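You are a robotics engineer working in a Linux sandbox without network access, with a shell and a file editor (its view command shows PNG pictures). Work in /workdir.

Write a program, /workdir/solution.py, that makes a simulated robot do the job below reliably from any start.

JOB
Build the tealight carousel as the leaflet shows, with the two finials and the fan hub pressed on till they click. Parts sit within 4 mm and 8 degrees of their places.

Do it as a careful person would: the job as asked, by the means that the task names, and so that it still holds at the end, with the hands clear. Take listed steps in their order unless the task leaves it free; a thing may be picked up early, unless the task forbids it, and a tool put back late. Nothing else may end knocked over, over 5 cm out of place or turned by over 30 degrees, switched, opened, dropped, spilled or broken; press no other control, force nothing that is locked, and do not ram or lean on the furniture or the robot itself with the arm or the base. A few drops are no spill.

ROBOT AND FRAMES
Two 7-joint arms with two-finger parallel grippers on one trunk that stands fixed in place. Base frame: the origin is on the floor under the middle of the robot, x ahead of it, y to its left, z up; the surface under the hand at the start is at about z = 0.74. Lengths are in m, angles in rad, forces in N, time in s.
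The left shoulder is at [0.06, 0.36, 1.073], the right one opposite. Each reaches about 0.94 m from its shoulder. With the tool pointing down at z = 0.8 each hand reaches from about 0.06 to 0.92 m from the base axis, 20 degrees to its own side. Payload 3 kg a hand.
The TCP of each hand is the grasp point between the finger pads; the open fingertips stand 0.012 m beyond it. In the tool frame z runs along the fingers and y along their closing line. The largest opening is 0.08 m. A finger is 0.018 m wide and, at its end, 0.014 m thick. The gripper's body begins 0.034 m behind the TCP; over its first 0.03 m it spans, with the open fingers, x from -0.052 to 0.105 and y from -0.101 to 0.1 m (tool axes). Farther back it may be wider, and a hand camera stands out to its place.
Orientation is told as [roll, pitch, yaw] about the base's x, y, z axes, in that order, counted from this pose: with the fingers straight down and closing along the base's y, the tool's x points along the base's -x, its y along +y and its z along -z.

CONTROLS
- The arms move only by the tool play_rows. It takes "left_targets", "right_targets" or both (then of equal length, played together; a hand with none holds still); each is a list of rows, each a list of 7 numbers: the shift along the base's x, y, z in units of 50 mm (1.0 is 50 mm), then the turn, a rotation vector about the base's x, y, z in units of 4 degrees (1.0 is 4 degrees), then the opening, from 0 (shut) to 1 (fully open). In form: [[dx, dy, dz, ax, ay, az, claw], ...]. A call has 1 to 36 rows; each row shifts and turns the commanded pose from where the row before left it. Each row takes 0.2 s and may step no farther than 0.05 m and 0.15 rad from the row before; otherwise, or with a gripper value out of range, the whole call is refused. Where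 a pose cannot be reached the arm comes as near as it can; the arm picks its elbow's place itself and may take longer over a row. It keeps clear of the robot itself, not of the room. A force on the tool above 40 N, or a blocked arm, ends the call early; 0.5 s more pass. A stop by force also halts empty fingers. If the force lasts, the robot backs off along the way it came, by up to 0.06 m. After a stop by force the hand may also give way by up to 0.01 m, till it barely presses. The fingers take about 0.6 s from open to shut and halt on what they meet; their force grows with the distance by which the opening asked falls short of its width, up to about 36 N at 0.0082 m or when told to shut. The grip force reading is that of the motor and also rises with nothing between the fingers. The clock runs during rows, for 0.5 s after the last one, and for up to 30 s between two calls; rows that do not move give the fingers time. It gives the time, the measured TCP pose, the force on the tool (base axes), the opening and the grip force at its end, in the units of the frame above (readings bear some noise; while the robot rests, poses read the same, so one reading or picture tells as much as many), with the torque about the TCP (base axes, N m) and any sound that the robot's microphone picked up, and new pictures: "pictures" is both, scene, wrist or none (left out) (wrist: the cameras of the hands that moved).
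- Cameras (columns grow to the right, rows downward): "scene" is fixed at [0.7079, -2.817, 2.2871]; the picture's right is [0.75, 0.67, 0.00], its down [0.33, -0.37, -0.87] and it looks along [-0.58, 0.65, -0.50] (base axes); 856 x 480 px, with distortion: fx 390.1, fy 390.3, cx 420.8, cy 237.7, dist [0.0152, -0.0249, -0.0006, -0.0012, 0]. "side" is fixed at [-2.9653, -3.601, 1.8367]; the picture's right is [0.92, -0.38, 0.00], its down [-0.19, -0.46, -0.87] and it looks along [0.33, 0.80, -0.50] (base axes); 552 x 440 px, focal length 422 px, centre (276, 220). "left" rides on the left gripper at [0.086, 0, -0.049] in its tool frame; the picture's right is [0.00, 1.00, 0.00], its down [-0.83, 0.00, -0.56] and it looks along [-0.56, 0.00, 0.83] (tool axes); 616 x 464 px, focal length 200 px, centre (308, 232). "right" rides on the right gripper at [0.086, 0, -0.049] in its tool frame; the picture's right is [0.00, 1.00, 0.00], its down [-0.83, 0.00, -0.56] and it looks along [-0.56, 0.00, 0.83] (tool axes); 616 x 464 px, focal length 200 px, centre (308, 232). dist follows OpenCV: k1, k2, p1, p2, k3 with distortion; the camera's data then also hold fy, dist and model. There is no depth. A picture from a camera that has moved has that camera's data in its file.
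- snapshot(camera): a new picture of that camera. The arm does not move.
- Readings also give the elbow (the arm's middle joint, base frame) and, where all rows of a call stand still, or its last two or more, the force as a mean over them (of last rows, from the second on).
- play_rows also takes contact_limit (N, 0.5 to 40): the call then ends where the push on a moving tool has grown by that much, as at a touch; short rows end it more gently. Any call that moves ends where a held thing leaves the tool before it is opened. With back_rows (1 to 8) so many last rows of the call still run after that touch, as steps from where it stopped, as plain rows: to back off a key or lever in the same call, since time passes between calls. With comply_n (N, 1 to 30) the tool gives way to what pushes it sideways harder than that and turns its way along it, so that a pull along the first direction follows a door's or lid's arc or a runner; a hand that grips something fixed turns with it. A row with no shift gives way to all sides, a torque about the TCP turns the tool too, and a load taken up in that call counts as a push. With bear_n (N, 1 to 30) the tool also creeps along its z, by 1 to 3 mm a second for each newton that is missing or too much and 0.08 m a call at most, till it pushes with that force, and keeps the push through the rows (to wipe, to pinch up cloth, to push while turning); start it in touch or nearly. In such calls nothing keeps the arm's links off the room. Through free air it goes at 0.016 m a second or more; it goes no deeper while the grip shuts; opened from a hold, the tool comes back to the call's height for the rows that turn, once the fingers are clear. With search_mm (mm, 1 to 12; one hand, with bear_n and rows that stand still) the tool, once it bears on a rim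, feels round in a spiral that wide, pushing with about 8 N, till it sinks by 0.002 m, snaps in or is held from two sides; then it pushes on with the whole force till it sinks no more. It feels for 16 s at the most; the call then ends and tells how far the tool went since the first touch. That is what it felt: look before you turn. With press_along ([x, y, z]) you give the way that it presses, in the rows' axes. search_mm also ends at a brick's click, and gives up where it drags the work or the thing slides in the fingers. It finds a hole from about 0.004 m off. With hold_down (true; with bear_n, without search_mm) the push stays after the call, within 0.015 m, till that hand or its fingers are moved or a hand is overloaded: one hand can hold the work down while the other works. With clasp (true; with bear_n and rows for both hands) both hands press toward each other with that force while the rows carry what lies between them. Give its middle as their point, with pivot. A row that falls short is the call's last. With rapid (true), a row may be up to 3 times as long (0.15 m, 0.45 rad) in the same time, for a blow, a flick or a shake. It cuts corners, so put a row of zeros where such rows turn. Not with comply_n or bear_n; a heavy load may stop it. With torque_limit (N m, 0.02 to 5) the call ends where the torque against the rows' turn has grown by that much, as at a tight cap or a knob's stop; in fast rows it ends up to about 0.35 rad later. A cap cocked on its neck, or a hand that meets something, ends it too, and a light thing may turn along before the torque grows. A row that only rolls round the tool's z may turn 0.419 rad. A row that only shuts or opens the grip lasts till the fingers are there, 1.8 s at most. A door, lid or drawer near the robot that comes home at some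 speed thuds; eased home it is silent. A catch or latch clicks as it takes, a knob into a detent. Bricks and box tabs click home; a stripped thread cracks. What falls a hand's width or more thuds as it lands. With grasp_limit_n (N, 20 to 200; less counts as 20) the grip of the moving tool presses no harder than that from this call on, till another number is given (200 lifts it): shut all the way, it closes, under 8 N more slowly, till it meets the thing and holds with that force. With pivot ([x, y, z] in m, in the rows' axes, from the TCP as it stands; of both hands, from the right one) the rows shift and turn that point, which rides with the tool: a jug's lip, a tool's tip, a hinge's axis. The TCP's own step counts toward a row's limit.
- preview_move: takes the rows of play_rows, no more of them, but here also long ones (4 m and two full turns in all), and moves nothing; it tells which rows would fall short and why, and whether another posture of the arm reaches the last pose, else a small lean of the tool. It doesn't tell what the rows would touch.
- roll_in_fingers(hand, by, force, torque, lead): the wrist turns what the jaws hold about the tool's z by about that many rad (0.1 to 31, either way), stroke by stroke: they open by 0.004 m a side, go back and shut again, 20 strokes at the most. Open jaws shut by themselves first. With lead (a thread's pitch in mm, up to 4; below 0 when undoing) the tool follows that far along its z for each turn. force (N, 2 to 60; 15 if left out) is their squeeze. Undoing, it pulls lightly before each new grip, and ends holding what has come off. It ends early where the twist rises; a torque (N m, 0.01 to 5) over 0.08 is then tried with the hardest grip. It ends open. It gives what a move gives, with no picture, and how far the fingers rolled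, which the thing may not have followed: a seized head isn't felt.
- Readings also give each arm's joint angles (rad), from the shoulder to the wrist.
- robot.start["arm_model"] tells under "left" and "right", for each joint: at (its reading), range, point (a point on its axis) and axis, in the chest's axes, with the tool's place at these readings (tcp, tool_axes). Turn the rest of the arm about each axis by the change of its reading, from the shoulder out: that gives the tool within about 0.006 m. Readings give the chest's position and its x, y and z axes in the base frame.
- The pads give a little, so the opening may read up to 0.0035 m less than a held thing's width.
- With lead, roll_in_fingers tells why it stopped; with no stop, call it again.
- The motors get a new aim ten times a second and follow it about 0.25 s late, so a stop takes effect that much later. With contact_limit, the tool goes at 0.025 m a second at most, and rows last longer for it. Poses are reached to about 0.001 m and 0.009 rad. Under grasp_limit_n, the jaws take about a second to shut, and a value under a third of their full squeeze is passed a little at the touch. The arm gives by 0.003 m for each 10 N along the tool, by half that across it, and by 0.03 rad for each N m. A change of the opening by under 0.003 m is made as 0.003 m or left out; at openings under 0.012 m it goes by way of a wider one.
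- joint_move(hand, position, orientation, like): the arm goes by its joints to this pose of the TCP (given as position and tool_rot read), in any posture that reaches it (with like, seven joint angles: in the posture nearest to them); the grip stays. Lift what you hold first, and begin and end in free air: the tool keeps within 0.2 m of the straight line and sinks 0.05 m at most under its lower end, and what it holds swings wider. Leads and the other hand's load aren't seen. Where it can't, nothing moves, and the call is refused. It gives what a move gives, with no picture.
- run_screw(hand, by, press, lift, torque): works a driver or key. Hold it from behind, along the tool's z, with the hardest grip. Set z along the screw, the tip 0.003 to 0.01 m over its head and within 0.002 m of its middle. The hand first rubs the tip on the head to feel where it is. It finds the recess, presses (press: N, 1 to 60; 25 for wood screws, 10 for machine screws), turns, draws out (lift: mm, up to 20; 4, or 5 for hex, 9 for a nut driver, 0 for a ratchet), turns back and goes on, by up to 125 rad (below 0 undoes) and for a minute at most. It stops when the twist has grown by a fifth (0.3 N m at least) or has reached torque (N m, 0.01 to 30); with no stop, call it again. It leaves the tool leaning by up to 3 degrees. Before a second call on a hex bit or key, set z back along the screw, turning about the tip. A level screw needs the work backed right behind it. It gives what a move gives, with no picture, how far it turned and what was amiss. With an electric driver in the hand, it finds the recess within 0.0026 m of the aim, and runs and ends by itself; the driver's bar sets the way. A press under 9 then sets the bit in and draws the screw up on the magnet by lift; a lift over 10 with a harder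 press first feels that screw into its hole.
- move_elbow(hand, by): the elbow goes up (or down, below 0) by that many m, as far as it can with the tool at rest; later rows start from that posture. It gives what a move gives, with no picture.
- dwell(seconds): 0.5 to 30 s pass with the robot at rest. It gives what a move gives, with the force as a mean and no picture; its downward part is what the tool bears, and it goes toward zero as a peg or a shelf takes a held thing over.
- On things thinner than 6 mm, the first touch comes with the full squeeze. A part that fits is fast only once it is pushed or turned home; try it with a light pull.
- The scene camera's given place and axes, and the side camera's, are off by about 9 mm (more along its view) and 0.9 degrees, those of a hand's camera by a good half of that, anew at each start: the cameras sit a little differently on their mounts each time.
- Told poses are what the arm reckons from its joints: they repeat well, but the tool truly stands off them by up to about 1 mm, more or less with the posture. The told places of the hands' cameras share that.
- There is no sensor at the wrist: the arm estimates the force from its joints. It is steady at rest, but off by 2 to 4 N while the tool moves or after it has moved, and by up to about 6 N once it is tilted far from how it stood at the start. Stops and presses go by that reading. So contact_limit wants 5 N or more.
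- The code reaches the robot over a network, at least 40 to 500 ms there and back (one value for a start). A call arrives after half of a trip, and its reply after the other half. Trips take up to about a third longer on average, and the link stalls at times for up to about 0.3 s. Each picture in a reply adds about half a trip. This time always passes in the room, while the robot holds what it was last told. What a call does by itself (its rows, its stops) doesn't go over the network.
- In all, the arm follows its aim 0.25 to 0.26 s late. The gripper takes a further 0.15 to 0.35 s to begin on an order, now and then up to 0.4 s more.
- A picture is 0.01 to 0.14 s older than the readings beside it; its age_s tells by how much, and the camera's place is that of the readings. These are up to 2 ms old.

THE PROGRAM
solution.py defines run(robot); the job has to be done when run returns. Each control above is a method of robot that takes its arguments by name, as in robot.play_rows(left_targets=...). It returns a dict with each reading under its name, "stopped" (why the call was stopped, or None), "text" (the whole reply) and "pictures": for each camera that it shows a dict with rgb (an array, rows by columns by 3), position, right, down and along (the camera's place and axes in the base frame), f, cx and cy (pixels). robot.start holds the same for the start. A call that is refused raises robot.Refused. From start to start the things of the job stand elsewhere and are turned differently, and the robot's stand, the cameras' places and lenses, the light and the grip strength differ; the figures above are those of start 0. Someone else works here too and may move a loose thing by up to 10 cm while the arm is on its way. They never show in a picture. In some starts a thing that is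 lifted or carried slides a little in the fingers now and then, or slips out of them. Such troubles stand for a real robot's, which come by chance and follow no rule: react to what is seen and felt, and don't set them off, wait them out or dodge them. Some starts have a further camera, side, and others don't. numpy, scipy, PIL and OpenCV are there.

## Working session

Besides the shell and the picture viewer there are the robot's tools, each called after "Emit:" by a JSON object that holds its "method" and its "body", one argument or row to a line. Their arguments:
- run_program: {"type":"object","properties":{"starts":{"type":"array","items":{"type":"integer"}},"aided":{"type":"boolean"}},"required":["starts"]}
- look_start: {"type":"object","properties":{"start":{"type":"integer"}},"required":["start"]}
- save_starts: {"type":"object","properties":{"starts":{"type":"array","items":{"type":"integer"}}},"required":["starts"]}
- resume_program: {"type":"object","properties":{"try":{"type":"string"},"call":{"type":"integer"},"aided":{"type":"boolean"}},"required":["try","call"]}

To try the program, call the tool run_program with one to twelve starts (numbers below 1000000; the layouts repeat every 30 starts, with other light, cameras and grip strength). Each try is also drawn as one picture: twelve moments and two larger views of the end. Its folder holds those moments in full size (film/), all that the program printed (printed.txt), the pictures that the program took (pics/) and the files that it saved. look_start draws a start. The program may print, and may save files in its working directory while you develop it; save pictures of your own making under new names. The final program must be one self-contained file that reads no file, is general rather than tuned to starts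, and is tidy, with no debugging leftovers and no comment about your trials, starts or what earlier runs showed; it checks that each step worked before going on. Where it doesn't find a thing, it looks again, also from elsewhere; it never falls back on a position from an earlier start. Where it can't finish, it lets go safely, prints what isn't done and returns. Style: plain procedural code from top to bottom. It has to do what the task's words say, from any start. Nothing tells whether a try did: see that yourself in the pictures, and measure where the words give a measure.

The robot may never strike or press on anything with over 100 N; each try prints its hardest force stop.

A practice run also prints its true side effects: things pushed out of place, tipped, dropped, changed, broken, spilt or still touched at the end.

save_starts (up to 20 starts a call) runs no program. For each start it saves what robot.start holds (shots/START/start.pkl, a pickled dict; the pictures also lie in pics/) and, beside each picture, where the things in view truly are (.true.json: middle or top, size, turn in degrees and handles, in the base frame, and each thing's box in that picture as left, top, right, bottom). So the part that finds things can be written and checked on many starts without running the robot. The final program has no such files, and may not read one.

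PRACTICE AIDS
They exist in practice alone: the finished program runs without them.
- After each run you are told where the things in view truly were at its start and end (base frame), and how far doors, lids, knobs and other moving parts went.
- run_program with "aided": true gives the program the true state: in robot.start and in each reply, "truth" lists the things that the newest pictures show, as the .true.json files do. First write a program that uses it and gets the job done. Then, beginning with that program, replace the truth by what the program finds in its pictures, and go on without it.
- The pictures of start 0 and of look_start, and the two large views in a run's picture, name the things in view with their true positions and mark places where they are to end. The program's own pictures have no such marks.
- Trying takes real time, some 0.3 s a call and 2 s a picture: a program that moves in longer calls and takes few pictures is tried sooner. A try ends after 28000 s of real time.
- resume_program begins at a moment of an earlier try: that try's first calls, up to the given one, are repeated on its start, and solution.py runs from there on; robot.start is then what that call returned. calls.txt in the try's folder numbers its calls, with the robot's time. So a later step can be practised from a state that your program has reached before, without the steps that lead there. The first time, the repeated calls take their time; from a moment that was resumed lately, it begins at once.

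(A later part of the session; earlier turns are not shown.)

```bash
cd /workdir; cat src/e_room.py src/e_things.py
```

```text
# ---------------------------------------------------------------- keeping clear

FAR = 0.03
UPPER_ARM, FOREARM = 0.327, 0.393
FOLDED, STRETCHED, BENT_BACK = 0.19, 0.71, -10
PARKED = {hand: frame([0.33, side * 0.55, 1.05]) @ FINGERS_DOWN for hand, side in zip(HANDS, (1, -1))}
PALM = [block((-23, 23), (-102, 102), (-33, -50)), block((-33, 33), (-102, 102), (-50, -100)),
        block((-53, 0), (-17, 17), (-39, -76)), block((68, 106), (-15, 15), (-33, -70)),
        np.vstack([block((70, 90), (-7, 7), [-60]), block((20, 45), (-7, 7), [-115])]),
        turned((46, -100), (60, -170), (60, -280))]


def solid(pieces):
    """Convex pieces as their face planes and as points along their edges, for measuring gaps."""
    hulls = [ConvexHull(corners) for corners in pieces]
    points = np.vstack(pieces + [
        np.linspace(hull.points[hull.simplices], hull.points[np.roll(hull.simplices, 1, axis=1)], 40).reshape(-1, 3)
        for hull in hulls])
    points = points[np.unique(np.round(points / 0.004), axis=0, return_index=True)[1]]
    return dict(points=points, planes=[np.unique(hull.equations.round(6), axis=0) for hull in hulls],
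                low=points.min(axis=0) - FAR, high=points.max(axis=0) + FAR, radius=norm(points, axis=1).max())


@lru_cache(maxsize=None)
def solid_of(kind, pegs=True):
    return solid(PALM if kind == "palm" else [corners for colour, corners in PARTS[kind]["pieces"] if colour or pegs])


@lru_cache(maxsize=None)
def fingers(opening):
    return solid(finger_pieces(opening))


def distance_to(shape, points):
    points = points[((points > shape["low"]) & (points < shape["high"])).all(axis=1)]
    if not len(points):
        return FAR
    return min((points @ planes[:, :3].T + planes[:, 3]).max(axis=1).min() for planes in shape["planes"])


def gap(shape, pose, things):
    """The least distance, up to FAR, from a solid at a pose to the table and the things."""
    least = min(FAR, apply(pose, shape["points"])[:, 2].min() - STATE["table"])
    for thing in things:
        other = solid_of(thing["kind"])
        relative = inv(thing["pose"]) @ pose
        if norm(relative[:3, 3]) < shape["radius"] + other["radius"] + FAR:
            least = min(least, distance_to(other, apply(relative, shape["points"])),
                        distance_to(shape, apply(inv(relative), other["points"])))
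    return least


def others(*things):
    return [each for each in STATE["things"] if not any(each is thing for thing in things)]


def hand_gap(hand, tool):
    """The least distance from the hand and what it holds to anything else."""
    held = ARMS[hand]["held"]
    shapes = [(solid_of("palm"), tool), (fingers(held["width"] if held else round(ARMS[hand]["opening"], 3)), tool)]
    if held:
        shapes.append((solid_of(held["kind"]), tool @ held["hold"]))
    return min(gap(shape, pose, others(held)) for shape, pose in shapes)


def stretch(hand, tool):
    """The distance from the shoulder to the wrist, and how far the hand bends in from the line of the forearm."""
    axis = tool[..., :3, 2]
    arm = tool[..., :3, 3] - 0.207 * axis - SHOULDERS[hand]
    along, across = (arm * axis).sum(axis=-1), norm(np.cross(arm, axis), axis=-1) - 0.088
    length = np.hypot(along, across)
    forearm = np.arccos(np.clip((length ** 2 + FOREARM ** 2 - UPPER_ARM ** 2) / (2 * length * FOREARM), -1, 1))
    return length, np.degrees(np.arctan2(across, along) - forearm) - 12


def twist(hand, tool):
    """How far the wrist's last joint is from the middle of its range."""
    return abs(wrapped(heading(-tool[..., 0]) - heading(tool[..., :3, 3] - SHOULDERS[hand]) - WRIST_MIDDLE[hand]))


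def within_reach(hand, tool):
    """The pose shifted level, if need be, till the arm is neither stretched nor folded and its wrist not bent back."""
    outward = toward(heading(tool[:3, 3] - 0.207 * tool[:3, 2] - SHOULDERS[hand]))
    for _ in range(8):
        length, bend = stretch(hand, tool)
        tool = shifted(tool, outward * (np.clip(length, FOLDED, STRETCHED) - length + 0.004 * max(BENT_BACK - bend, 0)))
    return tool


def way(hand, start, goal, height):
    """Tool poses that lead up to a height, across and down to the goal."""
    up, over = (raised(pose, max(height - pose[2, 3], 0)) for pose in (start, goal))
    poses = between(hand, start, up, 0.02) + [up] + between(hand, up, over, 0.035) + [over]
    return [within_reach(hand, pose) for pose in poses + between(hand, over, goal, 0.02)[:-1]] + [goal]


def feasible(hand, poses):
    """Asks the robot whether the arm can follow these poses."""
    some = [poses[k] for k in np.unique(np.linspace(0, len(poses) - 1, 30).round().astype(int))]
    try:
        reply = STATE["robot"].preview_move(**{hand + "_targets": rows_along(hand, some)})
    except STATE["robot"].Refused:
        return False
    return not any("fall short" in key for key in reply)


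def lowest_way(hand, goal):
    """The lowest way to the goal that keeps clear of everything."""
    start = aim_of(hand)
    for height in np.arange(max(start[2, 3], goal[2, 3]), 1.17, 0.015):
        across = between(hand, *(raised(pose, height - pose[2, 3]) for pose in (start, goal)), 0.02)
        if all(hand_gap(hand, within_reach(hand, pose)) > 0.014 for pose in across):
            return way(hand, start, goal, height)
    return way(hand, start, goal, 1.17)


def raise_elbow(hand):
    """Brings the elbow back over the arm if it has swung aside."""
    aside = toward(heading(tool_now(hand)[:3, 3] - SHOULDERS[hand]) + 90)
    if abs((STATE["reply"][hand + "_elbow"] - SHOULDERS[hand]) @ aside) > 0.1:
        STATE["reply"] = STATE["robot"].move_elbow(hand=hand, by=0.2)
        STATE.update(hand=hand, aim=tool_now(hand))


def unfold(hand):
    """Takes an arm that has turned over in itself high above the table and into its usual posture. Tells if it did."""
    joints, tool = STATE["reply"][hand + "_joint angles"], aim_of(hand)
    if max(abs(joints[2]), abs(joints[4])) < 1.2:
        return False
    bearing = heading(tool[:3, 3] - SHOULDERS[hand])
    home = SHOULDERS[hand] + 0.42 * toward(bearing) + 0.03 * UP
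    for ahead in (0.0, 0.05, 0.1, 0.15):
        poses = between(hand, tool, shifted(tool, ahead * toward(bearing) + (home[2] - tool[2, 3]) * UP), 0.02)
        if feasible(hand, poses):
            play(hand, poses)
            break
    say("unfold", hand, "at call", len(LOG) + OFFSET[0], np.round(joints, 2))  #DEV
    try:
        STATE["reply"] = STATE["robot"].joint_move(
            hand=hand, position=home.tolist(), orientation=[0, 0, np.radians(bearing)],
            like=[-np.radians(bearing), -0.2, 0, 2.3, 0, 1.0, 0])
    except STATE["robot"].Refused:
        return False
    STATE.update(hand=hand, aim=tool_now(hand))
    return True


def go(hand, goal):
    """Takes the hand to the goal by the lowest clear way. Tells if it got there."""
    for attempt in range(2):
        poses = lowest_way(hand, goal)
        if feasible(hand, poses):
            stopped = play(hand, poses)["stopped"]
            if stopped or norm(step_between(tool_now(hand), goal)[:3]) < 0.005:
                return not stopped
        if attempt or not unfold(hand):
            return False


def park(hand):
    if apart(tool_now(hand), PARKED[hand]) > 0.05:
        if not go(hand, PARKED[hand]):
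            play(hand, lowest_way(hand, PARKED[hand]))
        raise_elbow(hand)


def make_room(hand):
    park(HANDS[1 - HANDS.index(hand)])


def travel(hand, goal):
    """Takes the hand to the goal, with the other one out of its way. Tells if it got there."""
    make_room(hand)
    return go(hand, goal)


def look_from(hand, tool):
    """A view from this tool pose, or from as near above it as is safe; no view where the arm can't get there."""
    make_room(hand)
    for lift in np.arange(0, 0.2, 0.01):
        goal = within_reach(hand, raised(tool, lift))
        if hand_gap(hand, goal) > 0.018:
            return [view_here(hand)] if twist(hand, goal) < 160 and go(hand, goal) else []
    return []


def camera_at(place, yaw, lean=0.0, roll=0.0):
    """The tool pose that has the hand's camera at this place."""
    return frame(place, yaw, -lean, roll) @ FINGERS_DOWN @ frame(-CAMERA_PLACE)


# ---------------------------------------------------------------- keeping track

# The leaflet's steps after the base: each part, what it goes on, and where.
STEPS = {
    "tealight": ("base", TEALIGHT_SPOTS), "turntable": ("base", [frame()]), "tree": ("turntable", TREE_SPOTS),
    "pillar": ("base", PILLAR_SPOTS), "beam": ("base", [frame(95 * MM * UP)]),
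    "finial": ("beam", [raised(spot, 12 * MM) for spot in PILLAR_SPOTS]), "hub": ("turntable", [frame(124 * MM * UP)]),
    "vane": ("hub", VANE_SPOTS),
}
# How far a part may lean in its hole or on its pin.
SWAYS = {"vane": 6, "pillar": 2.5, "turntable": 2.5, "hub": 2.5}


def known(kind):
    return [thing for thing in STATE["things"] if thing["kind"] == kind]


def alike(kind, pose):
    """All poses in which a part looks as it does in this one."""
    if not PARTS[kind]["period"] and tilt(pose) > 7:
        return [frame(pose[:3, 3], heading(pose[:3, 2]), tilt(pose)) @ frame(yaw=yaw) for yaw in np.arange(0, 360, 7.5)]
    return [pose @ frame(yaw=yaw) for yaw in range(0, 360, PARTS[kind]["period"] or 15)]


def free_places(kind):
    """Where a part of this kind is still wanted."""
    host_kind, spots = STEPS[kind]
    return [dict(cost=0, pose=pose, host=host) for host in known(host_kind) for spot in spots
            if (host["host"] or host_kind == "base")
            and not any(thing["host"] and apart(thing["pose"], host["pose"] @ spot) < 0.01 for thing in known(kind))
            for pose in alike(kind, host["pose"] @ spot)]


def place_of(kind, pose, above):
    """The free place in which a part with this pose sits, or up to so much above it; None if there is none."""
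    for place in free_places(kind):
        step = step_between(place["pose"], pose)
        spin = step[5] if PARTS[kind]["period"] >= 180 else 0
        if norm(step[:2]) < 0.005 and -0.003 < step[2] < above and tilt(pose) < 8 and abs(spin) < 8:
            return place
    return None


def plausible(kind, pose):
    """Whether a part in this pose rests on something and passes through nothing but its own holes."""
    middle, tumbled = middle_of(dict(kind=kind, pose=pose)), tilt(pose) > 7
    if any(norm(middle_of(other) - middle) < 0.012 for other in known(kind)):
        return False
    if place_of(kind, pose, 0.025):
        return True
    if kind == "tealight" and not resting(apply(pose, solid_of(kind)["points"])[:, 2].min()):
        return False
    room = gap(solid_of(kind, tumbled), pose, others(*known("leaflet")))
    sunk = 0.008 if kind == "tealight" else 0.005
    return -sunk < room and (room < 0.005 or not tumbled and (room < 0.012 or not known("rack")))


def carry_along(thing, pose):
    """Notes a thing's new pose, and so that of all that sits on it."""
    for other in STATE["things"]:
        if other["host"] is thing:
            carry_along(other, pose @ inv(thing["pose"]) @ other["pose"])
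    thing["pose"] = pose


def unhidden(views, thing, *spared):
    """The views with all that may stand in front of the thing masked out, but for the spared things."""
    level, result = middle_of(thing)[2] + 0.002, []
    for view in views:
        held = ARMS[view["hand"]]["held"]
        if held:
            held["pose"] = view["tool"] @ held["hold"]
        result.append(masked(view, [corners for other in others(thing, *spared) if other["kind"] != "leaflet"
                                    for corners in corners_of(other) if corners[:, 2].max() > level]))
    return result


def without(views, kinds):
    """The views with all known things of these kinds masked out."""
    hidden = [corners for thing in STATE["things"] if thing["kind"] in kinds for corners in corners_of(thing)]
    return [masked(view, hidden) for view in views]


def as_seen(thing):
    """The thing's part without the holes that are filled."""
    part = PARTS[thing["kind"]]
    filled = [other["pose"][:2, 3] for other in STATE["things"] if other["host"] is thing
              or thing["kind"] == "beam" and other["host"]]
    holes = [hole for hole in part["holes"]
             if all(norm(apply(thing["pose"], hole.mean(axis=0))[:2] - each) > 0.009 for each in filled)]
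    return dict(part, holes=holes, period=part["period"] if len(holes) == len(part["holes"]) else 30)


def may_be_at(views, part, pose, least):
    """Whether the views show a part at this pose, or too little of the place to tell."""
    edges = [find_edges(view, part, pose, 2) for view in views]
    note("   shown", sum(len(rows) for rows in edges), round(support(views, pose, edges), 2))  #DEV
    return sum(len(rows) for rows in edges) < 25 or support(views, pose, edges) > least


def remeasure(thing, views):
    """The thing's pose as the views show it near where it was."""
    kind, pose, part = thing["kind"], thing["pose"], as_seen(thing)
    tumbled = tilt(pose) > 7 and not thing["host"]
    sway = 6 if tumbled or kind == "beam" and not thing["host"] else SWAYS.get(kind, 0)
    spin = 6 if tumbled or part["holes"] or part["period"] >= 180 else 0
    start = pose if sway > 3 else frame(pose[:3, 3], heading(pose[:3, 0]))
    if kind == "turntable" and not tumbled:
        start = lean_onto_spindle(views, pose)
    starts = along_axis(PARTS[kind], start) if kind in KIT and not thing["host"] else [start]
    pose, good = best_fit(views, bare(part) if tumbled else part, starts, [4, 4, 3 if tumbled else 1, sway, sway, spin])
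    note("locate", thing["kind"], len(views), round(good, 2), (step_between(thing["pose"], pose) / [MM, MM, MM, 1, 1, 1]).round(1), pose[:3, 3], "tilt %.1f" % tilt(pose))  #DEV
    record("locate", thing, views, pose, good)  #DEV
    return pose


def locate(thing, views):
    """Measures a thing anew from close by. Tells if it is there, in the last view too."""
    part, views = as_seen(thing), unhidden(views, thing)
    pose = remeasure(thing, views)
    there = may_be_at(views, part, pose, 0.33) and may_be_at(views[-1:], part, pose, 0.2)
    if there:
        carry_along(thing, pose)
    return there


def in_place(thing, views):
    """Whether the views agree with where a thing is thought to be."""
    part, views = as_seen(thing), unhidden(views, thing)
    if may_be_at(views, part, thing["pose"], 0.5):
        return True
    pose = remeasure(thing, views)
    moved = norm(middle_of(dict(thing, pose=pose)) - middle_of(thing))
    sway = 0.012 if thing["kind"] == "vane" else 0.006
    return moved < sway and tilt(inv(pose) @ thing["pose"]) < 12 and may_be_at(views, part, pose, 0.4)
```

```bash
cd /workdir; cat src/f_survey.py src/g_grasp.py
```

```text
# ---------------------------------------------------------------- finding the kit

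# How many there are of each part and how high its middle stands over the table in the tray (mm).
KIT = {"hub": (1, 33), "finial": (2, 25), "tree": (3, 38), "turntable": (1, 27), "pillar": (2, 75), "beam": (1, 30),
       "vane": (6, 36), "tealight": (4, 25)}
PALE_WOOD = {"turntable", "pillar", "vane"}
# The support above which a sighting leaves no doubt.
SURE = 0.68
# Views for calibrating: yaw from the arm's bearing, lean, roll, and the camera's distance and height from the base.
BASE_VIEWS = [(0, 0, 0, 0.10, 0.27), (-80, 0, 0, 0.06, 0.20), (0, 0, 20, 0.06, 0.20), (80, 0, 0, 0.06, 0.20),
              (0, 25, 0, 0.14, 0.16), (0, -20, 0, 0.0, 0.22)]
# Views of each side of the table: the camera's place from the base's middle, yaw and lean.
SIDE_VIEWS = {
    "left": [((-0.30, 0.20, 0.15), 0, -20), ((-0.08, 0.04, 0.18), 70, 0), ((-0.03, 0.22, 0.20), 0, 0),
             ((0.06, 0.40, 0.20), -90, 0), ((0.23, 0.22, 0.21), -165, 0)],
    "right": [((-0.18, -0.25, 0.22), 0, 0), ((-0.05, -0.52, 0.22), 60, 0), ((0.0, -0.28, 0.24), -45, 0)],
}


def white_of(pixels):
    """The colour of the lighter half of the grey among these pixels."""
    grey = pixels[np.ptp(np.log(pixels + 0.02), axis=1) < 0.25]
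    return np.median(grey[grey.sum(axis=1) >= np.median(grey.sum(axis=1))], axis=0)


def balance(hand, views, points):
    """Sets the hand's white from the grey that its views show at these points."""
    pixels = [project(view, points) for view in views]
    ARMS[hand]["white"] = white_of(np.vstack(
        [sample(view["rgb"], each)[sample(view["free"], each) > 0.99] for view, each in zip(views, pixels)]))
    for view in views:
        view.update(white=np.float32(ARMS[hand]["white"]), maps={})


def find_base():
    """Finds the base and the leaflet roughly, at first from where the hands stand."""
    table = lattice([0.58, 0, STATE["table"]], [0.26, 0.4, 0], 0.01)
    for attempt in range(3):
        views = []
        for hand, side in zip(HANDS, (1, -1)):
            if attempt:
                move(hand, frame([0.25 + 0.15 * attempt, side * 0.2, 1.1], -side * 15) @ FINGERS_DOWN)
            views.append(view_here(hand))
            balance(hand, views[-1:], table)
        base, score = find_flat(views, "base", table + 0.02 * UP, [-90])
        behind = lattice(base[:3, 3] + [0.18, 0, -0.02], [0.09, 0.16, 0], 0.01)
        leaflet, shown = find_flat(views, "leaflet", behind, range(-9, 10, 3))
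        if score > 0.35 and shown > 0.15:
            STATE["things"] += [dict(kind="base", pose=base, host=None), dict(kind="leaflet", pose=leaflet, host=None)]
            return True
    return False


def calibrate(hand):
    """Finds the hand camera's white and its true place on the hand by looking at the base. Gives the views."""
    base = known("base")[0]
    views = []
    for extra in (0.0, 0.03):
        bearing = heading(base["pose"][:3, 3] - SHOULDERS[hand])
        for turn, lean, roll, back, height in BASE_VIEWS:
            place = base["pose"][:3, 3] - (back + extra) * toward(bearing + turn) + (height + extra) * UP
            place[2] = max(place[2], STATE["table"] + 0.235) if turn or roll else place[2]
            views += look_from(hand, camera_at(place, bearing + turn, lean, roll))
        if len(views) < 4:
            continue
        balance(hand, views, apply(base["pose"], ring(120, -20)))
        start = find_flat(views[:1], "base", lattice(base["pose"][:3, 3], [0.12, 0.12, 0], 0.008), [-90])[0]
        ARMS[hand]["mount"], pose, good = solve_mount(views, start)
        if good > 0.7:
            base["pose"], STATE["table"] = pose, pose[2, 3] - 0.02
            return [aim_view(view, ARMS[hand]["mount"]) for view in views]
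    return []


def missing(kind):
    return len(known(kind)) < KIT[kind][0]


def likely_places(views, part, places, turns):
    """Those of the places that show most of the part's colour, and how well it shows there in each of the turns."""
    colour, inside = probes(part)
    if "spot" in part and len(turns) > 1:
        shown = np.max([colour_score([view], colour, places[:, None] + part["spot"]) for view in views], axis=0)
    else:
        shown = colour_score(views, colour, places[:, None])
    places = places[np.argsort(-shown)[:np.clip(np.sum(shown > 0.2), 1, 12000 if len(turns) < 5 else 3000)]]
    scores = np.vstack([pose_scores(views, part, some[:, None], turns)
                        for some in np.array_split(places, len(places) * len(turns) // 8000 + 1)])
    if "spot" in part:
        heights = (part["pieces"][0][1] - inside.mean(axis=0)) @ turns[:, 2].T
        scores *= resting(places[:, 2:] + heights.min(axis=0))
    return places, scores


def sightings(views, kind, part, places, tumbled):
    """Yields poses at which the views may show a part that is missing, each with its support, the likeliest first."""
    fakes = {"leaflet", kind} | (PALE_WOOD if kind in PALE_WOOD else set())
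    backdrop = fakes | {"base"} if kind == "beam" else fakes
    turns, inside = attitudes(part, tumbled), probes(part)[1]
    middle = frame(inside.mean(axis=0))
    sway = 15 if tumbled else 3 if part["period"] >= 180 else 0
    play = [4, 4, 4, sway, sway, 12 if sway else 0]
    ends = [middle @ frame(roll=roll) @ inv(middle) for roll in ((0, 180) if tumbled and "spot" not in part else [0])]
    places, scores = likely_places(without(views, backdrop), part, places, turns)
    fits = 0
    while missing(kind) and scores.max() > 0.3 and fits < 14:
        place, turn = np.unravel_index(np.argmax(scores), scores.shape)
        scores[norm(places - places[place], axis=1) < 0.01] = 0
        pose, score = climb(without(views, backdrop), part, places[place], turns[turn], play)
        promising = score > (0.45 if kind == "tealight" and tilt(pose) < 30 else 0.35)
        fits += 1 if promising else 0.2
        if promising:
            pose, good = max((best_fit(without(views, fakes), bare(part) if tumbled else part,
                                       along_axis(part, pose @ end), play) for end in ends), key=itemgetter(1))
            note("  cand", kind, tumbled, ((pose @ middle)[:3, 3] - known("base")[0]["pose"][:3, 3]) / MM, round(tilt(pose)), "score %.2f good %.2f low %.1f" % (score, good, (apply(pose, solid_of(kind)["points"])[:, 2].min() - STATE["table"]) / MM), plausible(kind, pose))  #DEV
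            yield pose, good
            scores[cdist(places, apply(pose, inside)).min(axis=1) < (0.014 if good > SURE else 0)] = 0


def admit(kind, pose):
    """Notes a part that has been sighted, if one is missing and it can lie there."""
    if missing(kind) and plausible(kind, pose):
        place = None if kind in PINS else place_of(kind, pose, 0.003)
        STATE["things"].append(dict(kind=kind, pose=pose, host=place and place["host"]))


def seek(views, kind, centre, reach):
    """Looks in the views for those of a kind that are missing, upright at first, and notes the ones that it finds.

    It takes a doubtful sighting only if no better one turns up.
    """
    doubtful = []
    passes = [(PARTS[kind], False), (PARTS[kind], True)] + [(UNDERSIDE, True)] * (kind == "tealight")
    for part, tumbled in passes:
        places = lattice([*centre[:2], STATE["table"] + (25 if tumbled else KIT[kind][1]) * MM], [*reach, 0.02], 0.004)
        if tumbled and any(thing["host"] for thing in known("turntable")):
            aloft = lattice(raised(known("base")[0]["pose"], 0.1)[:3, 3], [0.11, 0.11, 0.07], 0.005)
            places = np.vstack([places, aloft[(np.abs(aloft - centre)[:, :2] < reach).all(axis=1)]])
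        for pose, good in sightings(views, kind, part, places, tumbled) if views and missing(kind) else ():
            if good > SURE:
                admit(kind, pose)
            elif good > 0.5:
                doubtful.append((pose, good - 0.05 * tumbled))
    for pose, _ in sorted(doubtful, key=itemgetter(1), reverse=True):
        admit(kind, pose)


def find_leaflet(views):
    behind = lattice(known("base")[0]["pose"][:3, 3] + [0.18, 0, -0.02], [0.09, 0.16, 0], 0.01)
    rough = find_flat(views, "leaflet", behind, range(-9, 10, 3))[0]
    known("leaflet")[0]["pose"] = fit(views, PARTS["leaflet"], rough, [8, 8, 0, 0, 0, 3])[0]


def find_support(thing, views, least):
    """Finds the base or a tray within a hand's width of where it is thought to be."""
    part, pose = as_seen(thing), thing["pose"]
    views = without(unhidden(views, thing), ["leaflet"])
    yaws = heading(pose[:, 0]) + np.arange(-15, 16, 3)
    rough = find_flat(views, thing["kind"], lattice(pose[:3, 3], [0.12, 0.12, 0], 0.01), yaws)[0]
    if thing["kind"] == "base":
        rough[:3, :3] = pose[:3, :3]
        rough = fit(views, dict(part, holes=[]), rough, [8, 8, 0, 0, 0, 0], (14, 7, 3))[0]
        rough = spin_onto_holes(views, part, rough) if len(part["holes"]) > 2 else rough
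        pose, good = fit(views, part, rough, [2, 2, 0, 0, 0, 2])
    else:
        pose, good = max((fit(views, part, shifted(rough, by), [8, 8, 0, 0, 0, 3], (14, 7, 3, 2))
                          for by in lattice([0, 0, 0], [0.02, 0.02, 0], 0.02)), key=itemgetter(1))
    note("support", thing["kind"], round(good, 2), step_between(thing["pose"], pose) / [MM, MM, MM, 1, 1, 1])  #DEV
    if good > least:
        carry_along(thing, pose)


def survey(hand, views):
    """Finds the tray on the hand's side and the parts on and round it."""
    middle, side = known("base")[0]["pose"][:3, 3], 1 if hand == "left" else -1
    for place, yaw, lean in SIDE_VIEWS[hand]:
        views = views + look_from(hand, camera_at(middle + place, yaw, lean))
    for kind in KIT:
        if (kind in ("beam", "vane", "tealight")) == (hand == "left"):
            seek(views, kind, middle + [0, side * 0.3, 0], [0.3, 0.28])
    tray = dict(kind="rack" if hand == "left" else "tray", pose=frame(middle + [-0.03, side * 0.28, -0.002]), host=None)
    find_support(tray, views, 0.25)
    STATE["things"].append(tray)
    note("survey", hand, len(views), {kind: len(known(kind)) for kind in KIT})  #DEV
    record("survey", tray, views, tray["pose"], 0)  #DEV


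def look_round(centre):
    """Views of a place from several sides, by the nearer hand unless the other one holds a part."""
    hand = min(HANDS, key=lambda each: (not ARMS[each]["held"], norm(centre - SHOULDERS[each])))
    if not ARMS[hand]["held"]:
        ARMS[hand]["opening"] = 0.08
    bearing = heading(centre - SHOULDERS[hand]) + WRIST_MIDDLE[hand]
    place = np.r_[centre[:2], STATE["table"] + 0.225]
    views = [view for yaw in bearing + np.array([-135, -45, 45, 135])
             for view in look_from(hand, camera_at(place - 0.11 * toward(yaw), yaw))]
    for thing in known("base") + known("tray") + known("rack"):
        if views and norm((thing["pose"][:3, 3] - centre)[:2]) < 0.15 and not in_place(thing, views):
            find_support(thing, views, 0.5)
    return views


def search(centre, kinds):
    """Looks round a place, and then ever farther from it, till no part of these kinds is missing."""
    sweep = lattice(known("base")[0]["pose"][:3, 3] + [-0.03, 0, 0], [0.11, 0.44, 0], 0.22)
    for place in [centre, *sweep[np.argsort(norm(sweep - centre, axis=1))]]:
        views = look_round(place)
        for kind in KIT:
            seek(views, kind, place, [0.18, 0.18])
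        note("searched", place, len(views), {kind: len(known(kind)) for kind in KIT})  #DEV
        record("search", known("base")[0], views, known("base")[0]["pose"], 0)  #DEV
        if not any(map(missing, kinds)):
            break


def take_stock():
    """Finds the base, calibrates both cameras on it and finds the parts. Tells if the work can begin."""
    if not find_base():
        return False
    seen = []
    for hand in ("right", "left"):
        views = calibrate(hand)
        if not views:
            return False
        seen += views
        find_leaflet(seen)
        survey(hand, views)
    if any(map(missing, KIT)):
        search(known("base")[0]["pose"][:3, 3], KIT)
    return True


# ---------------------------------------------------------------- choosing a grasp

# Where the pads may take each part (the best point first), its width there and how far it goes into its place (mm).
GRIPS = {
    "tealight": (block([0], [0], (12, 9, 6, 3)), 38, 7), "turntable": (block([0], [0], (113, 85, 60)), 5.4, 14),
    "tree": (block([0], [0], [12.5]), 23, 8), "pillar": (block([0], [0], (86, 50)), 17.5, 14),
    "beam": (block((0, 35, -35, 65, -65), [0], [7]), 24, 37), "finial": (block([0], [0], [5.5]), 15, 8),
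    "hub": (block([0], [0], [18]), 58, 8), "vane": (block([14], [0], [5.5]), 10, 10),
}
LEANS = [0] + [side * lean for lean in (8, 15, 22, 30, 38, 46, 55, 65) for side in (1, -1)]
# Where the hand can't take a part squarely, it may take it with so much roll.
ROLLS = [0, 11, -11, 24, -24]
# The tilts at which a part may be set down to be taken anew: it then stands, or falls upright or onto its rim.
RELEASES = {"tealight": (0, 15, 30, 45, 90, 105), "hub": (0, 30, 60, 86, 98), "finial": (0, 15), "tree": (0,)}
UNREACHABLE = {hand: [] for hand in HANDS}


def opening_for(kind):
    return round((GRIPS[kind][1] + 12) * MM, 3)


def entry_of(kind):
    return GRIPS[kind][2] * MM


def grasps(kind, tumbled, roll):
    """Tool poses in a part's frame, each with its cost; more of them for a part that has fallen over."""
    period, points = PARTS[kind]["period"] or 15, GRIPS[kind][0]
    spins = range(0, period, 180 if period >= 180 else 15)
    leans = range(-180, 180, 5) if tumbled else LEANS
    return [(abs(lean) / (100 if tumbled else 25) + (depth * MM + norm(point - points[0])) / 0.02,
             frame(point, spin, roll=roll) @ frame(pitch=lean) @ FINGERS_DOWN @ frame([0, 0, -depth * MM]))
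            for point, spin, lean, depth in product(points, spins, leans, (3.5, 6.5, 9.5))]


def spare_places(thing):
    """Clear spots on the base and the trays, with the part more upright than now or, at more cost, just as it lies."""
    kind, now = thing["kind"], tilt(thing["pose"])
    corners = np.vstack([each for _, each in PARTS[kind]["pieces"]])
    middle = (corners.min(axis=0) + corners.max(axis=0)) / 2
    room = solid([turned(*((norm(corners - middle, axis=1).max() / MM + 15, z) for z in (4, 60)))])
    spots = [known("base")[0]["pose"][:3, 3]] + [
        spot for tray in known("tray") + known("rack")
        for spot in apply(tray["pose"], block(range(-100, 101, 50), range(-80, 81, 80), [0]))]
    spots = [spot for spot in spots if gap(room, frame(spot), others(thing)) > 0.001]
    places = []
    for slant in [each for each in RELEASES.get(kind, ()) if each < now - 10] + [now]:
        for pose in alike(kind, thing["pose"])[::1 if PARTS[kind]["period"] else 24]:
            righted = nudged(pose, np.r_[-pose[:3, 3], (now - slant) * toward(heading(pose[:3, 2]) - 90)])
            for each in (frame(yaw=yaw) @ righted for yaw in range(0, 360, 20)):
                foot = np.r_[apply(each, middle)[:2], apply(each, corners)[:, 2].min()]
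                places += [dict(cost=slant / 45 + (slant == now), pose=shifted(each, spot - foot), host=None)
                           for spot in spots]
    return places


def strains(hand, tools):
    """How awkward each of these tool poses is for the arm."""
    lean, turn, (length, bend) = 180 - tilt(tools), twist(hand, tools), stretch(hand, tools)
    barred = (lean > 75) | (turn > 157) | (bend < BENT_BACK) | (length > STRETCHED)
    barred |= np.minimum(length, stretch(hand, raised(tools, 0.035))[0]) < FOLDED
    barred |= norm(tools[:, :2, 3] - SHOULDERS[hand][:2] * [1, -1], axis=1) < 0.36
    barred |= (tools[:, 2, :3] @ np.vstack(PALM[:-1]).T).min(axis=1) + tools[:, 2, 3] < STATE["table"] + 0.005
    for pose in UNREACHABLE[hand]:
        barred |= (norm(tools[:, :, 3] - pose[:, 3], axis=1) < 0.01) & (norm(tools - pose, axis=(1, 2)) < 0.3)
    cost = (turn / 180) ** 2 + (lean / 60) ** 2 + 8 * np.abs(length - np.clip(length, 0.25, 0.57))
    return np.where(barred, np.inf, cost + np.maximum(10 - bend, 0) / 20)


def crowding(tool, opening, things):
    """How tight the open hand's way straight down to a pose is."""
    total = 0
    for lift in (0, 0.008, 0.025, 0.05, 0.09):
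        for shape, least in ((fingers(opening), 1.4 * MM), (solid_of("palm"), 5 * MM)):
            room = gap(shape, raised(tool, lift), things)
            if room < least:
                return np.inf
            total += 0.4 * least * (1 / room - 1 / FAR)
    return total


def easiest(tools, costs, bound, opening, things):
    """Which of the tool poses is the cheapest with its crowding added, if any is under the bound, and its cost."""
    best = None
    for index in np.argsort(costs):
        if costs[index] + 0.5 >= bound:
            break
        cost = costs[index] + crowding(tools[index], opening, things)
        if cost < bound:
            best, bound = index, cost
    return best, bound


def choose(thing, targets, roll):
    """The best way to get a thing to one of the targets: the hand, the thing's pose, the grasp and the target."""
    kind, options = thing["kind"], []
    sources, places = np.array(alike(kind, thing["pose"])), np.array([target["pose"] for target in targets])
    for cost, grasp in grasps(kind, tilt(thing["pose"]) > 10, roll):
        for hand in HANDS:
            taking = strains(hand, sources @ grasp) + cost + 0.1 * (hand != STATE["hand"])
            if taking.min() < np.inf:
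                giving = strains(hand, places @ grasp) + [target["cost"] for target in targets]
                options.append((taking.min() + giving.min(), hand, grasp, taking, giving))
    best, bound = None, np.inf
    for least, hand, grasp, taking, giving in sorted(options, key=itemgetter(0)):
        if least + 1.0 >= bound:
            break
        source, first = easiest(sources @ grasp, taking, bound - giving.min(), opening_for(kind), STATE["things"])
        if source is not None:
            target, second = easiest(places @ grasp, giving, bound - first, opening_for(kind), others(thing))
            if target is not None:
                best, bound = (hand, sources[source], grasp, targets[target]), first + second
    note("choose", kind, "roll", roll, round(bound, 2), *(best and (best[0], coordinates(best[0], best[1] @ best[2]).round(3), coordinates(best[0], best[3]["pose"] @ best[2]).round(3), "tilt", round(tilt(best[3]["pose"]))) or ()))  #DEV
    return best


def plan(thing, targets, roll):
    """A choice of hand, grasp and target that the robot says it can reach."""
    for _ in range(16):
        choice = choose(thing, targets, roll) if targets else None
        if choice is None:
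            break
        hand, source, grasp, target = choice
        make_room(hand)
        raise_elbow(hand)
        poses = [aim_of(hand)]
        for tool in (source @ grasp, target["pose"] @ grasp):
            poses += way(hand, poses[-1], tool, tool[2, 3] + 0.1)
            if not feasible(hand, poses):
                if not unfold(hand):
                    UNREACHABLE[hand].append(tool)
                break
        else:
            return choice
    return None
```

```bash
cd /workdir; cat src/h_job.py; cat x/drop.py x/only1.py; cat build.py
```

```text
# ---------------------------------------------------------------- building

# The pins that stand out of the beam and take the parts that click, in those parts' frames.
PINS = {"finial": dict(pieces=[("beech", turned((3.9, 1), (3.9, 7), (3.1, 8)))], holes=[]),
        "hub": dict(pieces=[("brass", turned((2.7, -16), (2.7, 7), (1.9, 8)))], holes=[])}
# The beam and the vanes hide their places, which are therefore looked at from both sides.
SIDE_LOOKS = {"beam": [0.045, -0.045], "vane": [0.075, -0.075]}
SETBACKS = 15


def holding(hand):
    held = ARMS[hand]["held"]
    return held is not None and abs(STATE["reply"][hand + "_width"] + 0.001 - held["width"]) < 0.003


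def inspect(hand, view):
    """Measures how the held part lies in the fingers, where it may slide, swing or come square. Tells if it could."""
    held, tool = ARMS[hand]["held"], view["tool"]
    plumb = tool @ frame(pitch=np.degrees(np.arctan2(-tool[2, 0], -tool[2, 2])))
    skew = np.degrees(held["hold"][1, 2] * np.cross([0, 1, 0], held["hold"][:3, 2]))
    holds = [held["hold"]] + [nudged(np.eye(4), np.r_[0, 0, 0, skew]) @ held["hold"]] * int(norm(skew) > 4)
    starts = [plumb @ frame(slide * MM * UP, pitch=swing) @ inv(plumb) @ tool @ hold
              for hold in holds for slide in (0, 7, 14, -7, -14) for swing in (0, 11, -11, 22, -22)]
    pose, good = best_fit([view], bare(PARTS[held["kind"]]), starts, [0.3, 1, 4, max(norm(skew) / 3, 1), 8, 1], plumb)
    note("inspect", held["kind"], round(good, 2), (step_between(held["hold"], inv(tool) @ pose) / [MM, MM, MM, 1, 1, 1]).round(1))  #DEV
    record("inspect", held, [view], pose, good)  #DEV
    if good > 0.3:
        held.update(hold=inv(tool) @ pose, pose=pose)
    return good > 0.3 and holding(hand)


def let_go(hand):
    """Opens the fingers and takes them up and off the part."""
    held = ARMS[hand]["held"]
    held["pose"] = tool_now(hand) @ held["hold"]
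    grip(hand, max(opening_for(held["kind"]), min(STATE["reply"][hand + "_width"] + 0.01, 0.08)))
    ARMS[hand]["held"] = None
    move(hand, raised(aim_of(hand), 0.035), stride=0.006)


def reach_for(hand, thing, grasp):
    """Looks at a part from close by and lowers the fingers to this pose on it. Tells if they got there."""
    tool = thing["pose"] @ grasp
    views = look_from(hand, tool @ frame([-0.07, 0.02, -0.06])) + look_from(hand, raised(tool, 0.04))
    if not views or not locate(thing, views):
        return False
    tool = thing["pose"] @ grasp
    if not travel(hand, raised(tool, 0.03)) or move(hand, tool, stride=0.005, contact_limit=7)["stopped"]:
        note("pick blocked")  #DEV
        move(hand, raised(aim_of(hand), 0.04), stride=0.01)
        return False
    return True


def pick(hand, thing, grasp):
    """Takes a part out of where it lies. Tells if it is in the hand."""
    kind = thing["kind"]
    ARMS[hand]["opening"] = opening_for(kind)
    if not reach_for(hand, thing, grasp):
        return False
    hold = inv(grasp)
    hold[[0, 2], 3] = (inv(tool_now(hand)) @ thing["pose"])[[0, 2], 3]
    thing.update(hold=hold, width=round(GRIPS[kind][1] * MM, 3), source=thing["pose"])
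    ARMS[hand]["held"] = thing
    grip(hand, 0)
    if holding(hand):
        move(hand, raised(aim_of(hand), min(entry_of(kind), 0.014) + 0.008), stride=0.004)
    if not holding(hand):
        let_go(hand)
    return holding(hand)


def press(hand, force, rows, **options):
    """Pushes the held part down. Tells if it clicked."""
    heard = play(hand, [aim_of(hand)] * rows, bear_n=force, press_along=[0, 0, -1], **options).get("heard", "")
    return "snap" in heard or "click" in heard


def insert(hand, goal):
    """Lowers the held part into its place and presses it home. Tells if it got there."""
    kind = ARMS[hand]["held"]["kind"]
    deep_enough = goal[2, 3] + (0.0045 if kind in PINS else 0.0025)
    clicked = press(hand, 10, 30 if kind == "beam" else 18)
    note("inserted", kind, (tool_now(hand)[:3, 3] - goal[:3, 3]) / MM)  #DEV
    if holding(hand) and not clicked and tool_now(hand)[2, 3] > deep_enough:
        clicked = press(hand, 10, 10, search_mm=3)
        note("felt", (tool_now(hand)[:3, 3] - goal[:3, 3]) / MM)  #DEV
    if not holding(hand) or not clicked and tool_now(hand)[2, 3] > deep_enough:
        return False
    if kind in PINS and not (clicked or any(press(hand, force, 12) for force in (15, 20, 25, 30, 30))):
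        print("No click was heard from the", kind)
    return True


def sight_place(kind, host, spot, views):
    """Measures where the held part has to go; None if what it goes on is not there."""
    if kind in PINS:
        beam = known("beam")[0]
        place = host["pose"] @ spot
        place = frame(place[:3, 3] if host is beam else beam["pose"][:3, 3] + 29 * MM * UP, heading(place[:, 0]))
        views = unhidden(views, beam, *known("pillar"), *known("turntable"))
        pose, good = fit(views, PINS[kind], place, [2, 2, 0, 0, 0, 0], (7, 4, 3, 2))
        note("pin", round(good, 2), (pose[:3, 3] - place[:3, 3]) / MM)  #DEV
        record("pin", ARMS[views[-1]["hand"]]["held"], views, pose, good)  #DEV
        if good > 0.4 and apart(pose, place) < 0.004:
            return pose
        return place if in_place(beam, views) else None
    if kind != "beam":
        return host["pose"] @ spot if locate(host, views) else None
    if not all([locate(thing, views) for thing in known("pillar") + known("turntable")]):
        return None
    first, second = (apply(pillar["pose"], 112 * MM * UP) for pillar in known("pillar"))
    yaw = heading((host["pose"] @ spot)[:, 0])
    note("pins", first, second, "tip", apply(known("turntable")[0]["pose"], 0.13 * UP), norm(first - second))  #DEV
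    return frame((first + second) / 2 - 17 * MM * UP, yaw + wrapped(heading(second - first) - yaw, 180))


def put(hand, host, spot):
    """Fits the held part at a spot on its host and lets go of it. Tells if it went in."""
    thing, place, views = ARMS[hand]["held"], host["pose"] @ spot, []
    kind, entry = thing["kind"], entry_of(thing["kind"])
    for aside in SIDE_LOOKS.get(kind, [0.04]):
        if holding(hand):
            views += look_from(hand, raised(place, entry) @ inv(thing["hold"]) @ frame([-0.04, aside, -0.035]))
    for above in (0.03, 0.007):
        if not (holding(hand) and travel(hand, raised(place, entry + above) @ inv(thing["hold"]))):
            return False
        views.append(view_here(hand))
        place = sight_place(kind, host, spot, views) if inspect(hand, views[-1]) else None
        if place is None:
            return False
    goal = place @ inv(thing["hold"])
    if kind == "beam":
        tip = apply(known("turntable")[0]["pose"], 0.13 * UP)
        move(hand, shifted(goal, np.r_[(tip - place[:3, 3])[:2], entry + 0.003]), stride=0.01, still=1)
        move(hand, raised(goal, 0.022), stride=0.003, contact_limit=8)
    else:
        move(hand, raised(goal, entry + 0.003), stride=0.01, still=1)
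    note("over", (step_between(goal, tool_now(hand)) / [MM, MM, MM, 1, 1, 1]).round(1))  #DEV
    if not (holding(hand) and insert(hand, goal)):
        move(hand, raised(aim_of(hand), entry + 0.015), stride=0.004)
        return False
    let_go(hand)
    thing.update(host=host, pose=host["pose"] @ spot if kind in ("beam", "pillar") else place)
    return True


def set_down(hand, *places):
    """Lowers the held part till it touches, at the first of these places that the hand gets to, and lets go of it."""
    held = ARMS[hand]["held"]
    for place in places:
        if holding(hand) and travel(hand, raised(place, 0.03) @ inv(held["hold"])):
            inspect(hand, view_here(hand))
            break
    if holding(hand):
        down = (place @ inv(held["hold"]))[2, 3] - aim_of(hand)[2, 3] - 0.002
        move(hand, raised(aim_of(hand), down), stride=0.004, contact_limit=6)
    let_go(hand)


def carry_over(hand, thing, grasp, target):
    """Takes a part to its target. Tells if it then sits in its place on the carousel."""
    host, tool = target["host"], thing["pose"] @ grasp
    if not pick(hand, thing, grasp):
        UNREACHABLE[hand].append(tool)
        return False
    if host is None:
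        set_down(hand, target["pose"], thing["source"])
        return False
    spot = inv(host["pose"]) @ target["pose"]
    for _ in range(3):
        if put(hand, host, spot):
            return (thing["kind"] in PINS or in_place(thing, [view_here(hand)])
                    or in_place(thing, look_round(middle_of(thing))))
        if not holding(hand):
            break
        look_round(known("base")[0]["pose"][:3, 3])
    else:
        UNREACHABLE[hand].append(tool)
    set_down(hand, thing["source"])
    return False


def ways_out(thing):
    """Yields short, clear slides of a part, no nearer to the table's edge; first those to where it can be grasped."""
    kind, pose, around = thing["kind"], thing["pose"], others(thing)
    steps = [length * toward(angle) for length in (0.02, 0.045) for angle in range(0, 360, 30)]
    steps = [step for step in steps if (step[0] > -0.001 or pose[0, 3] > 0.47) and all(
        gap(solid_of(kind), shifted(pose, share * step + 0.003 * UP), around) > 0.001 for share in (0.3, 0.6, 1))]
    steps.sort(key=lambda step: abs(pose[0, 3] + step[0] - 0.55) + np.random.uniform(0, 0.015))
    for step in steps:
        thing["pose"] = shifted(pose, step)
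        choice = choose(thing, free_places(kind) + spare_places(thing), 0)
        thing["pose"] = pose
        if choice:
            yield step
    yield from steps


def lowest(points):
    return points[points[:, 2] < points[:, 2].min() + 0.001].mean(axis=0)


def plan_drag(thing):
    """A hand, the pose of its shut fingers over a part's top and a slide that they can make, if there is any."""
    top = -lowest(-apply(thing["pose"], solid_of(thing["kind"])["points"]))
    tools = [frame(top + 0.003 * UP, *angles) @ FINGERS_DOWN
             for angles in product(range(0, 360, 15), range(-48, 49, 12), range(-24, 25, 12))]
    tools = np.array([shifted(tool, tool[:3, 3] - lowest(apply(tool, np.vstack(finger_pieces(0))))) for tool in tools])
    for step in ways_out(thing):
        for hand in sorted(HANDS, key=lambda each: norm(top - SHOULDERS[each])):
            costs = [cost + crowding(shifted(tool, step), 0, others(thing)) if cost < np.inf else cost
                     for tool, cost in zip(tools, strains(hand, tools))]
            best = easiest(tools, costs, np.inf, 0, others(thing))[0]
            if best is not None:
                return hand, tools[best], step
    return None


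def drag(thing):
    """Slides or tips a part that no grasp will take, with the shut fingers on its top."""
    choice = plan_drag(thing)
    if choice is None:
        return
    hand, tool, step = choice
    ARMS[hand]["opening"] = 0
    if reach_for(hand, thing, inv(thing["pose"]) @ tool):
        say("drag", thing["kind"], "at call", len(LOG) + OFFSET[0], step.round(3))  #DEV
        press(hand, 6, 8)
        move(hand, shifted(aim_of(hand), 1.15 * step), stride=0.002, bear_n=6, press_along=[0, 0, -1])
        move(hand, raised(aim_of(hand), 0.04), stride=0.01)


def next_move(kind):
    """The part to take next and the plan for it: to its place if possible, else to where it can be taken anew."""
    loose = sorted((thing for thing in known(kind) if not thing["host"]), key=lambda thing: tilt(thing["pose"]) // 10)
    for roll, direct, thing in product(ROLLS, (True, False), loose):
        choice = plan(thing, free_places(kind) if direct else spare_places(thing), roll)
        if choice:
            return thing, choice
    return None, None


def wanting():
    """The kinds of which not all are in their places, in the leaflet's order."""
    return [kind for kind in STEPS if sum(bool(thing["host"]) for thing in known(kind)) < KIT[kind][0]]


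def build():
    """Fits part after part in the leaflet's order. After a setback it finds the part anew and goes on from there."""
    if not take_stock():
        return
    for kind in STEPS:
        setbacks = 0
        while kind in wanting():
            if setbacks >= SETBACKS:
                return
            checkpoint(kind)  #DEV
            thing, choice = next_move(kind)
            if choice is None:
                setbacks += SETBACKS // 3
                for poses in UNREACHABLE.values():
                    poses.clear()
                loose = [thing for thing in known(kind) if not thing["host"]]
                for thing in loose[:1]:
                    drag(thing)
                    STATE["things"] = others(thing)
                search(middle_of((loose + known("base"))[0]), [kind])
                continue
            hand, thing["pose"], grasp, target = choice
            if not carry_over(hand, thing, grasp, target):
                setbacks += 1
                say("setback", kind, "at call", len(LOG) + OFFSET[0], "shunt" if target["host"] is None else "")  #DEV
                STATE["things"] = others(thing)
                search(middle_of(thing), [kind])


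def withdraw():
    """Sets down what the hands still hold and takes them clear of the work."""
    for hand in HANDS:
        if ARMS[hand]["held"]:
            set_down(hand, ARMS[hand]["held"]["source"])
        park(hand)


def run(robot):
    STATE.update(robot=robot, reply=robot.start)
    for task in (build, withdraw):
        try:
            task()
        except robot.Refused as refusal:
            print("The robot refused a move:", refusal)
    print("Not done: " + ", ".join(wanting()) if wanting() else "The carousel is built.")


DROP = dict(dice=None, kinds=None, skip={})
DROP_KINDS, DROP_COUNT = ["tree", "pillar", "finial", "vane"], 4
def FAULT(robot, k):
    h = "left" if "left_targets" in k else "right"
    rows, held = k[h + "_targets"], ARMS[h]["held"]
    if DROP["dice"] is None:
        DROP["dice"] = np.random.default_rng(int(robot.start["pictures"]["left"]["rgb"].sum()) if robot.start.get("pictures") else 1)
        DROP["kinds"] = [str(x) for x in DROP["dice"].permutation(DROP_KINDS)[:DROP_COUNT]]
        DROP["skip"] = {x: int(DROP["dice"].integers(0, KIT[x][0])) for x in DROP["kinds"]}
    if not held or held["kind"] not in DROP["kinds"] or len(rows) < 10 or len(k) > 2 or not holding(h):
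        return None
    if sum(bool(t["host"]) for t in known(held["kind"])) < DROP["skip"][held["kind"]]:
        return None
    DROP["kinds"].remove(held["kind"])
    n = int(DROP["dice"].integers(1, min(14, len(rows) - 1)))
    rows = [list(r) for r in rows[:n + 3]]
    for r in rows[n:]:
        r[6] = min(1.0, (held["width"] + 0.012) / 0.08)
    robot.play_rows(**{h + "_targets": rows}, pictures="none")
    r = dict(robot.play_rows(**{h + "_targets": [[0] * 6 + [0.0]] * 3}, pictures="none"))
    r["stopped"] = "forced drop"
    note("SAY dropped", held["kind"], "at call", len(LOG) + OFFSET[0], np.round(r[h + "_position"], 3), r[h + "_width"])
    return r

class OnlyFirst:
    kind = None
    def __contains__(self, tag):
        self.kind = self.kind or tag
        return tag == self.kind
ONLY = OnlyFirst()
#!/usr/bin/env python3
# build.py final | dev [extra files] | resume RUN:CALL[:refind] ... [extra files]
import sys,glob,pickle,base64,os
import numpy as np
text=''.join(open(f).read() for f in sorted(glob.glob('/workdir/src/[a-y]_*.py')))
mode=sys.argv[1]; extra=sys.argv[2:]
if mode=='final':
    text=''.join(l for l in text.splitlines(True) if '#DEV' not in l)
else:
    resumes=[]
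    for spec in [e for e in extra if ':' in e]:
        run,call,*refind=spec.split(':'); call=int(call)
        st=pickle.load(open(f'/workdir/runs/{run}/state.pkl','rb'))
        log=pickle.load(open(f'/workdir/runs/{run}/log.pkl','rb'))
        r=log[call-1-st.get('offset',0)]
        k=call-1-st.get('offset',0)
        while 'left_position' not in log[k]: k-=1
        r=log[k]
        key=[float(x) for x in list(r['left_position'])+list(r['right_position'])+[r['time']/1000]]
        resumes.append((call,base64.b64encode(st['checks'][call]).decode(),key,refind))
    extra=[e for e in extra if ':' not in e]
    text+=''.join(open(f).read() for f in extra)+open('/workdir/x/common.py').read()+f'RESUMES = {resumes!r}\n'
open('/workdir/solution.py','w').write(text.rstrip()+'\n')
```

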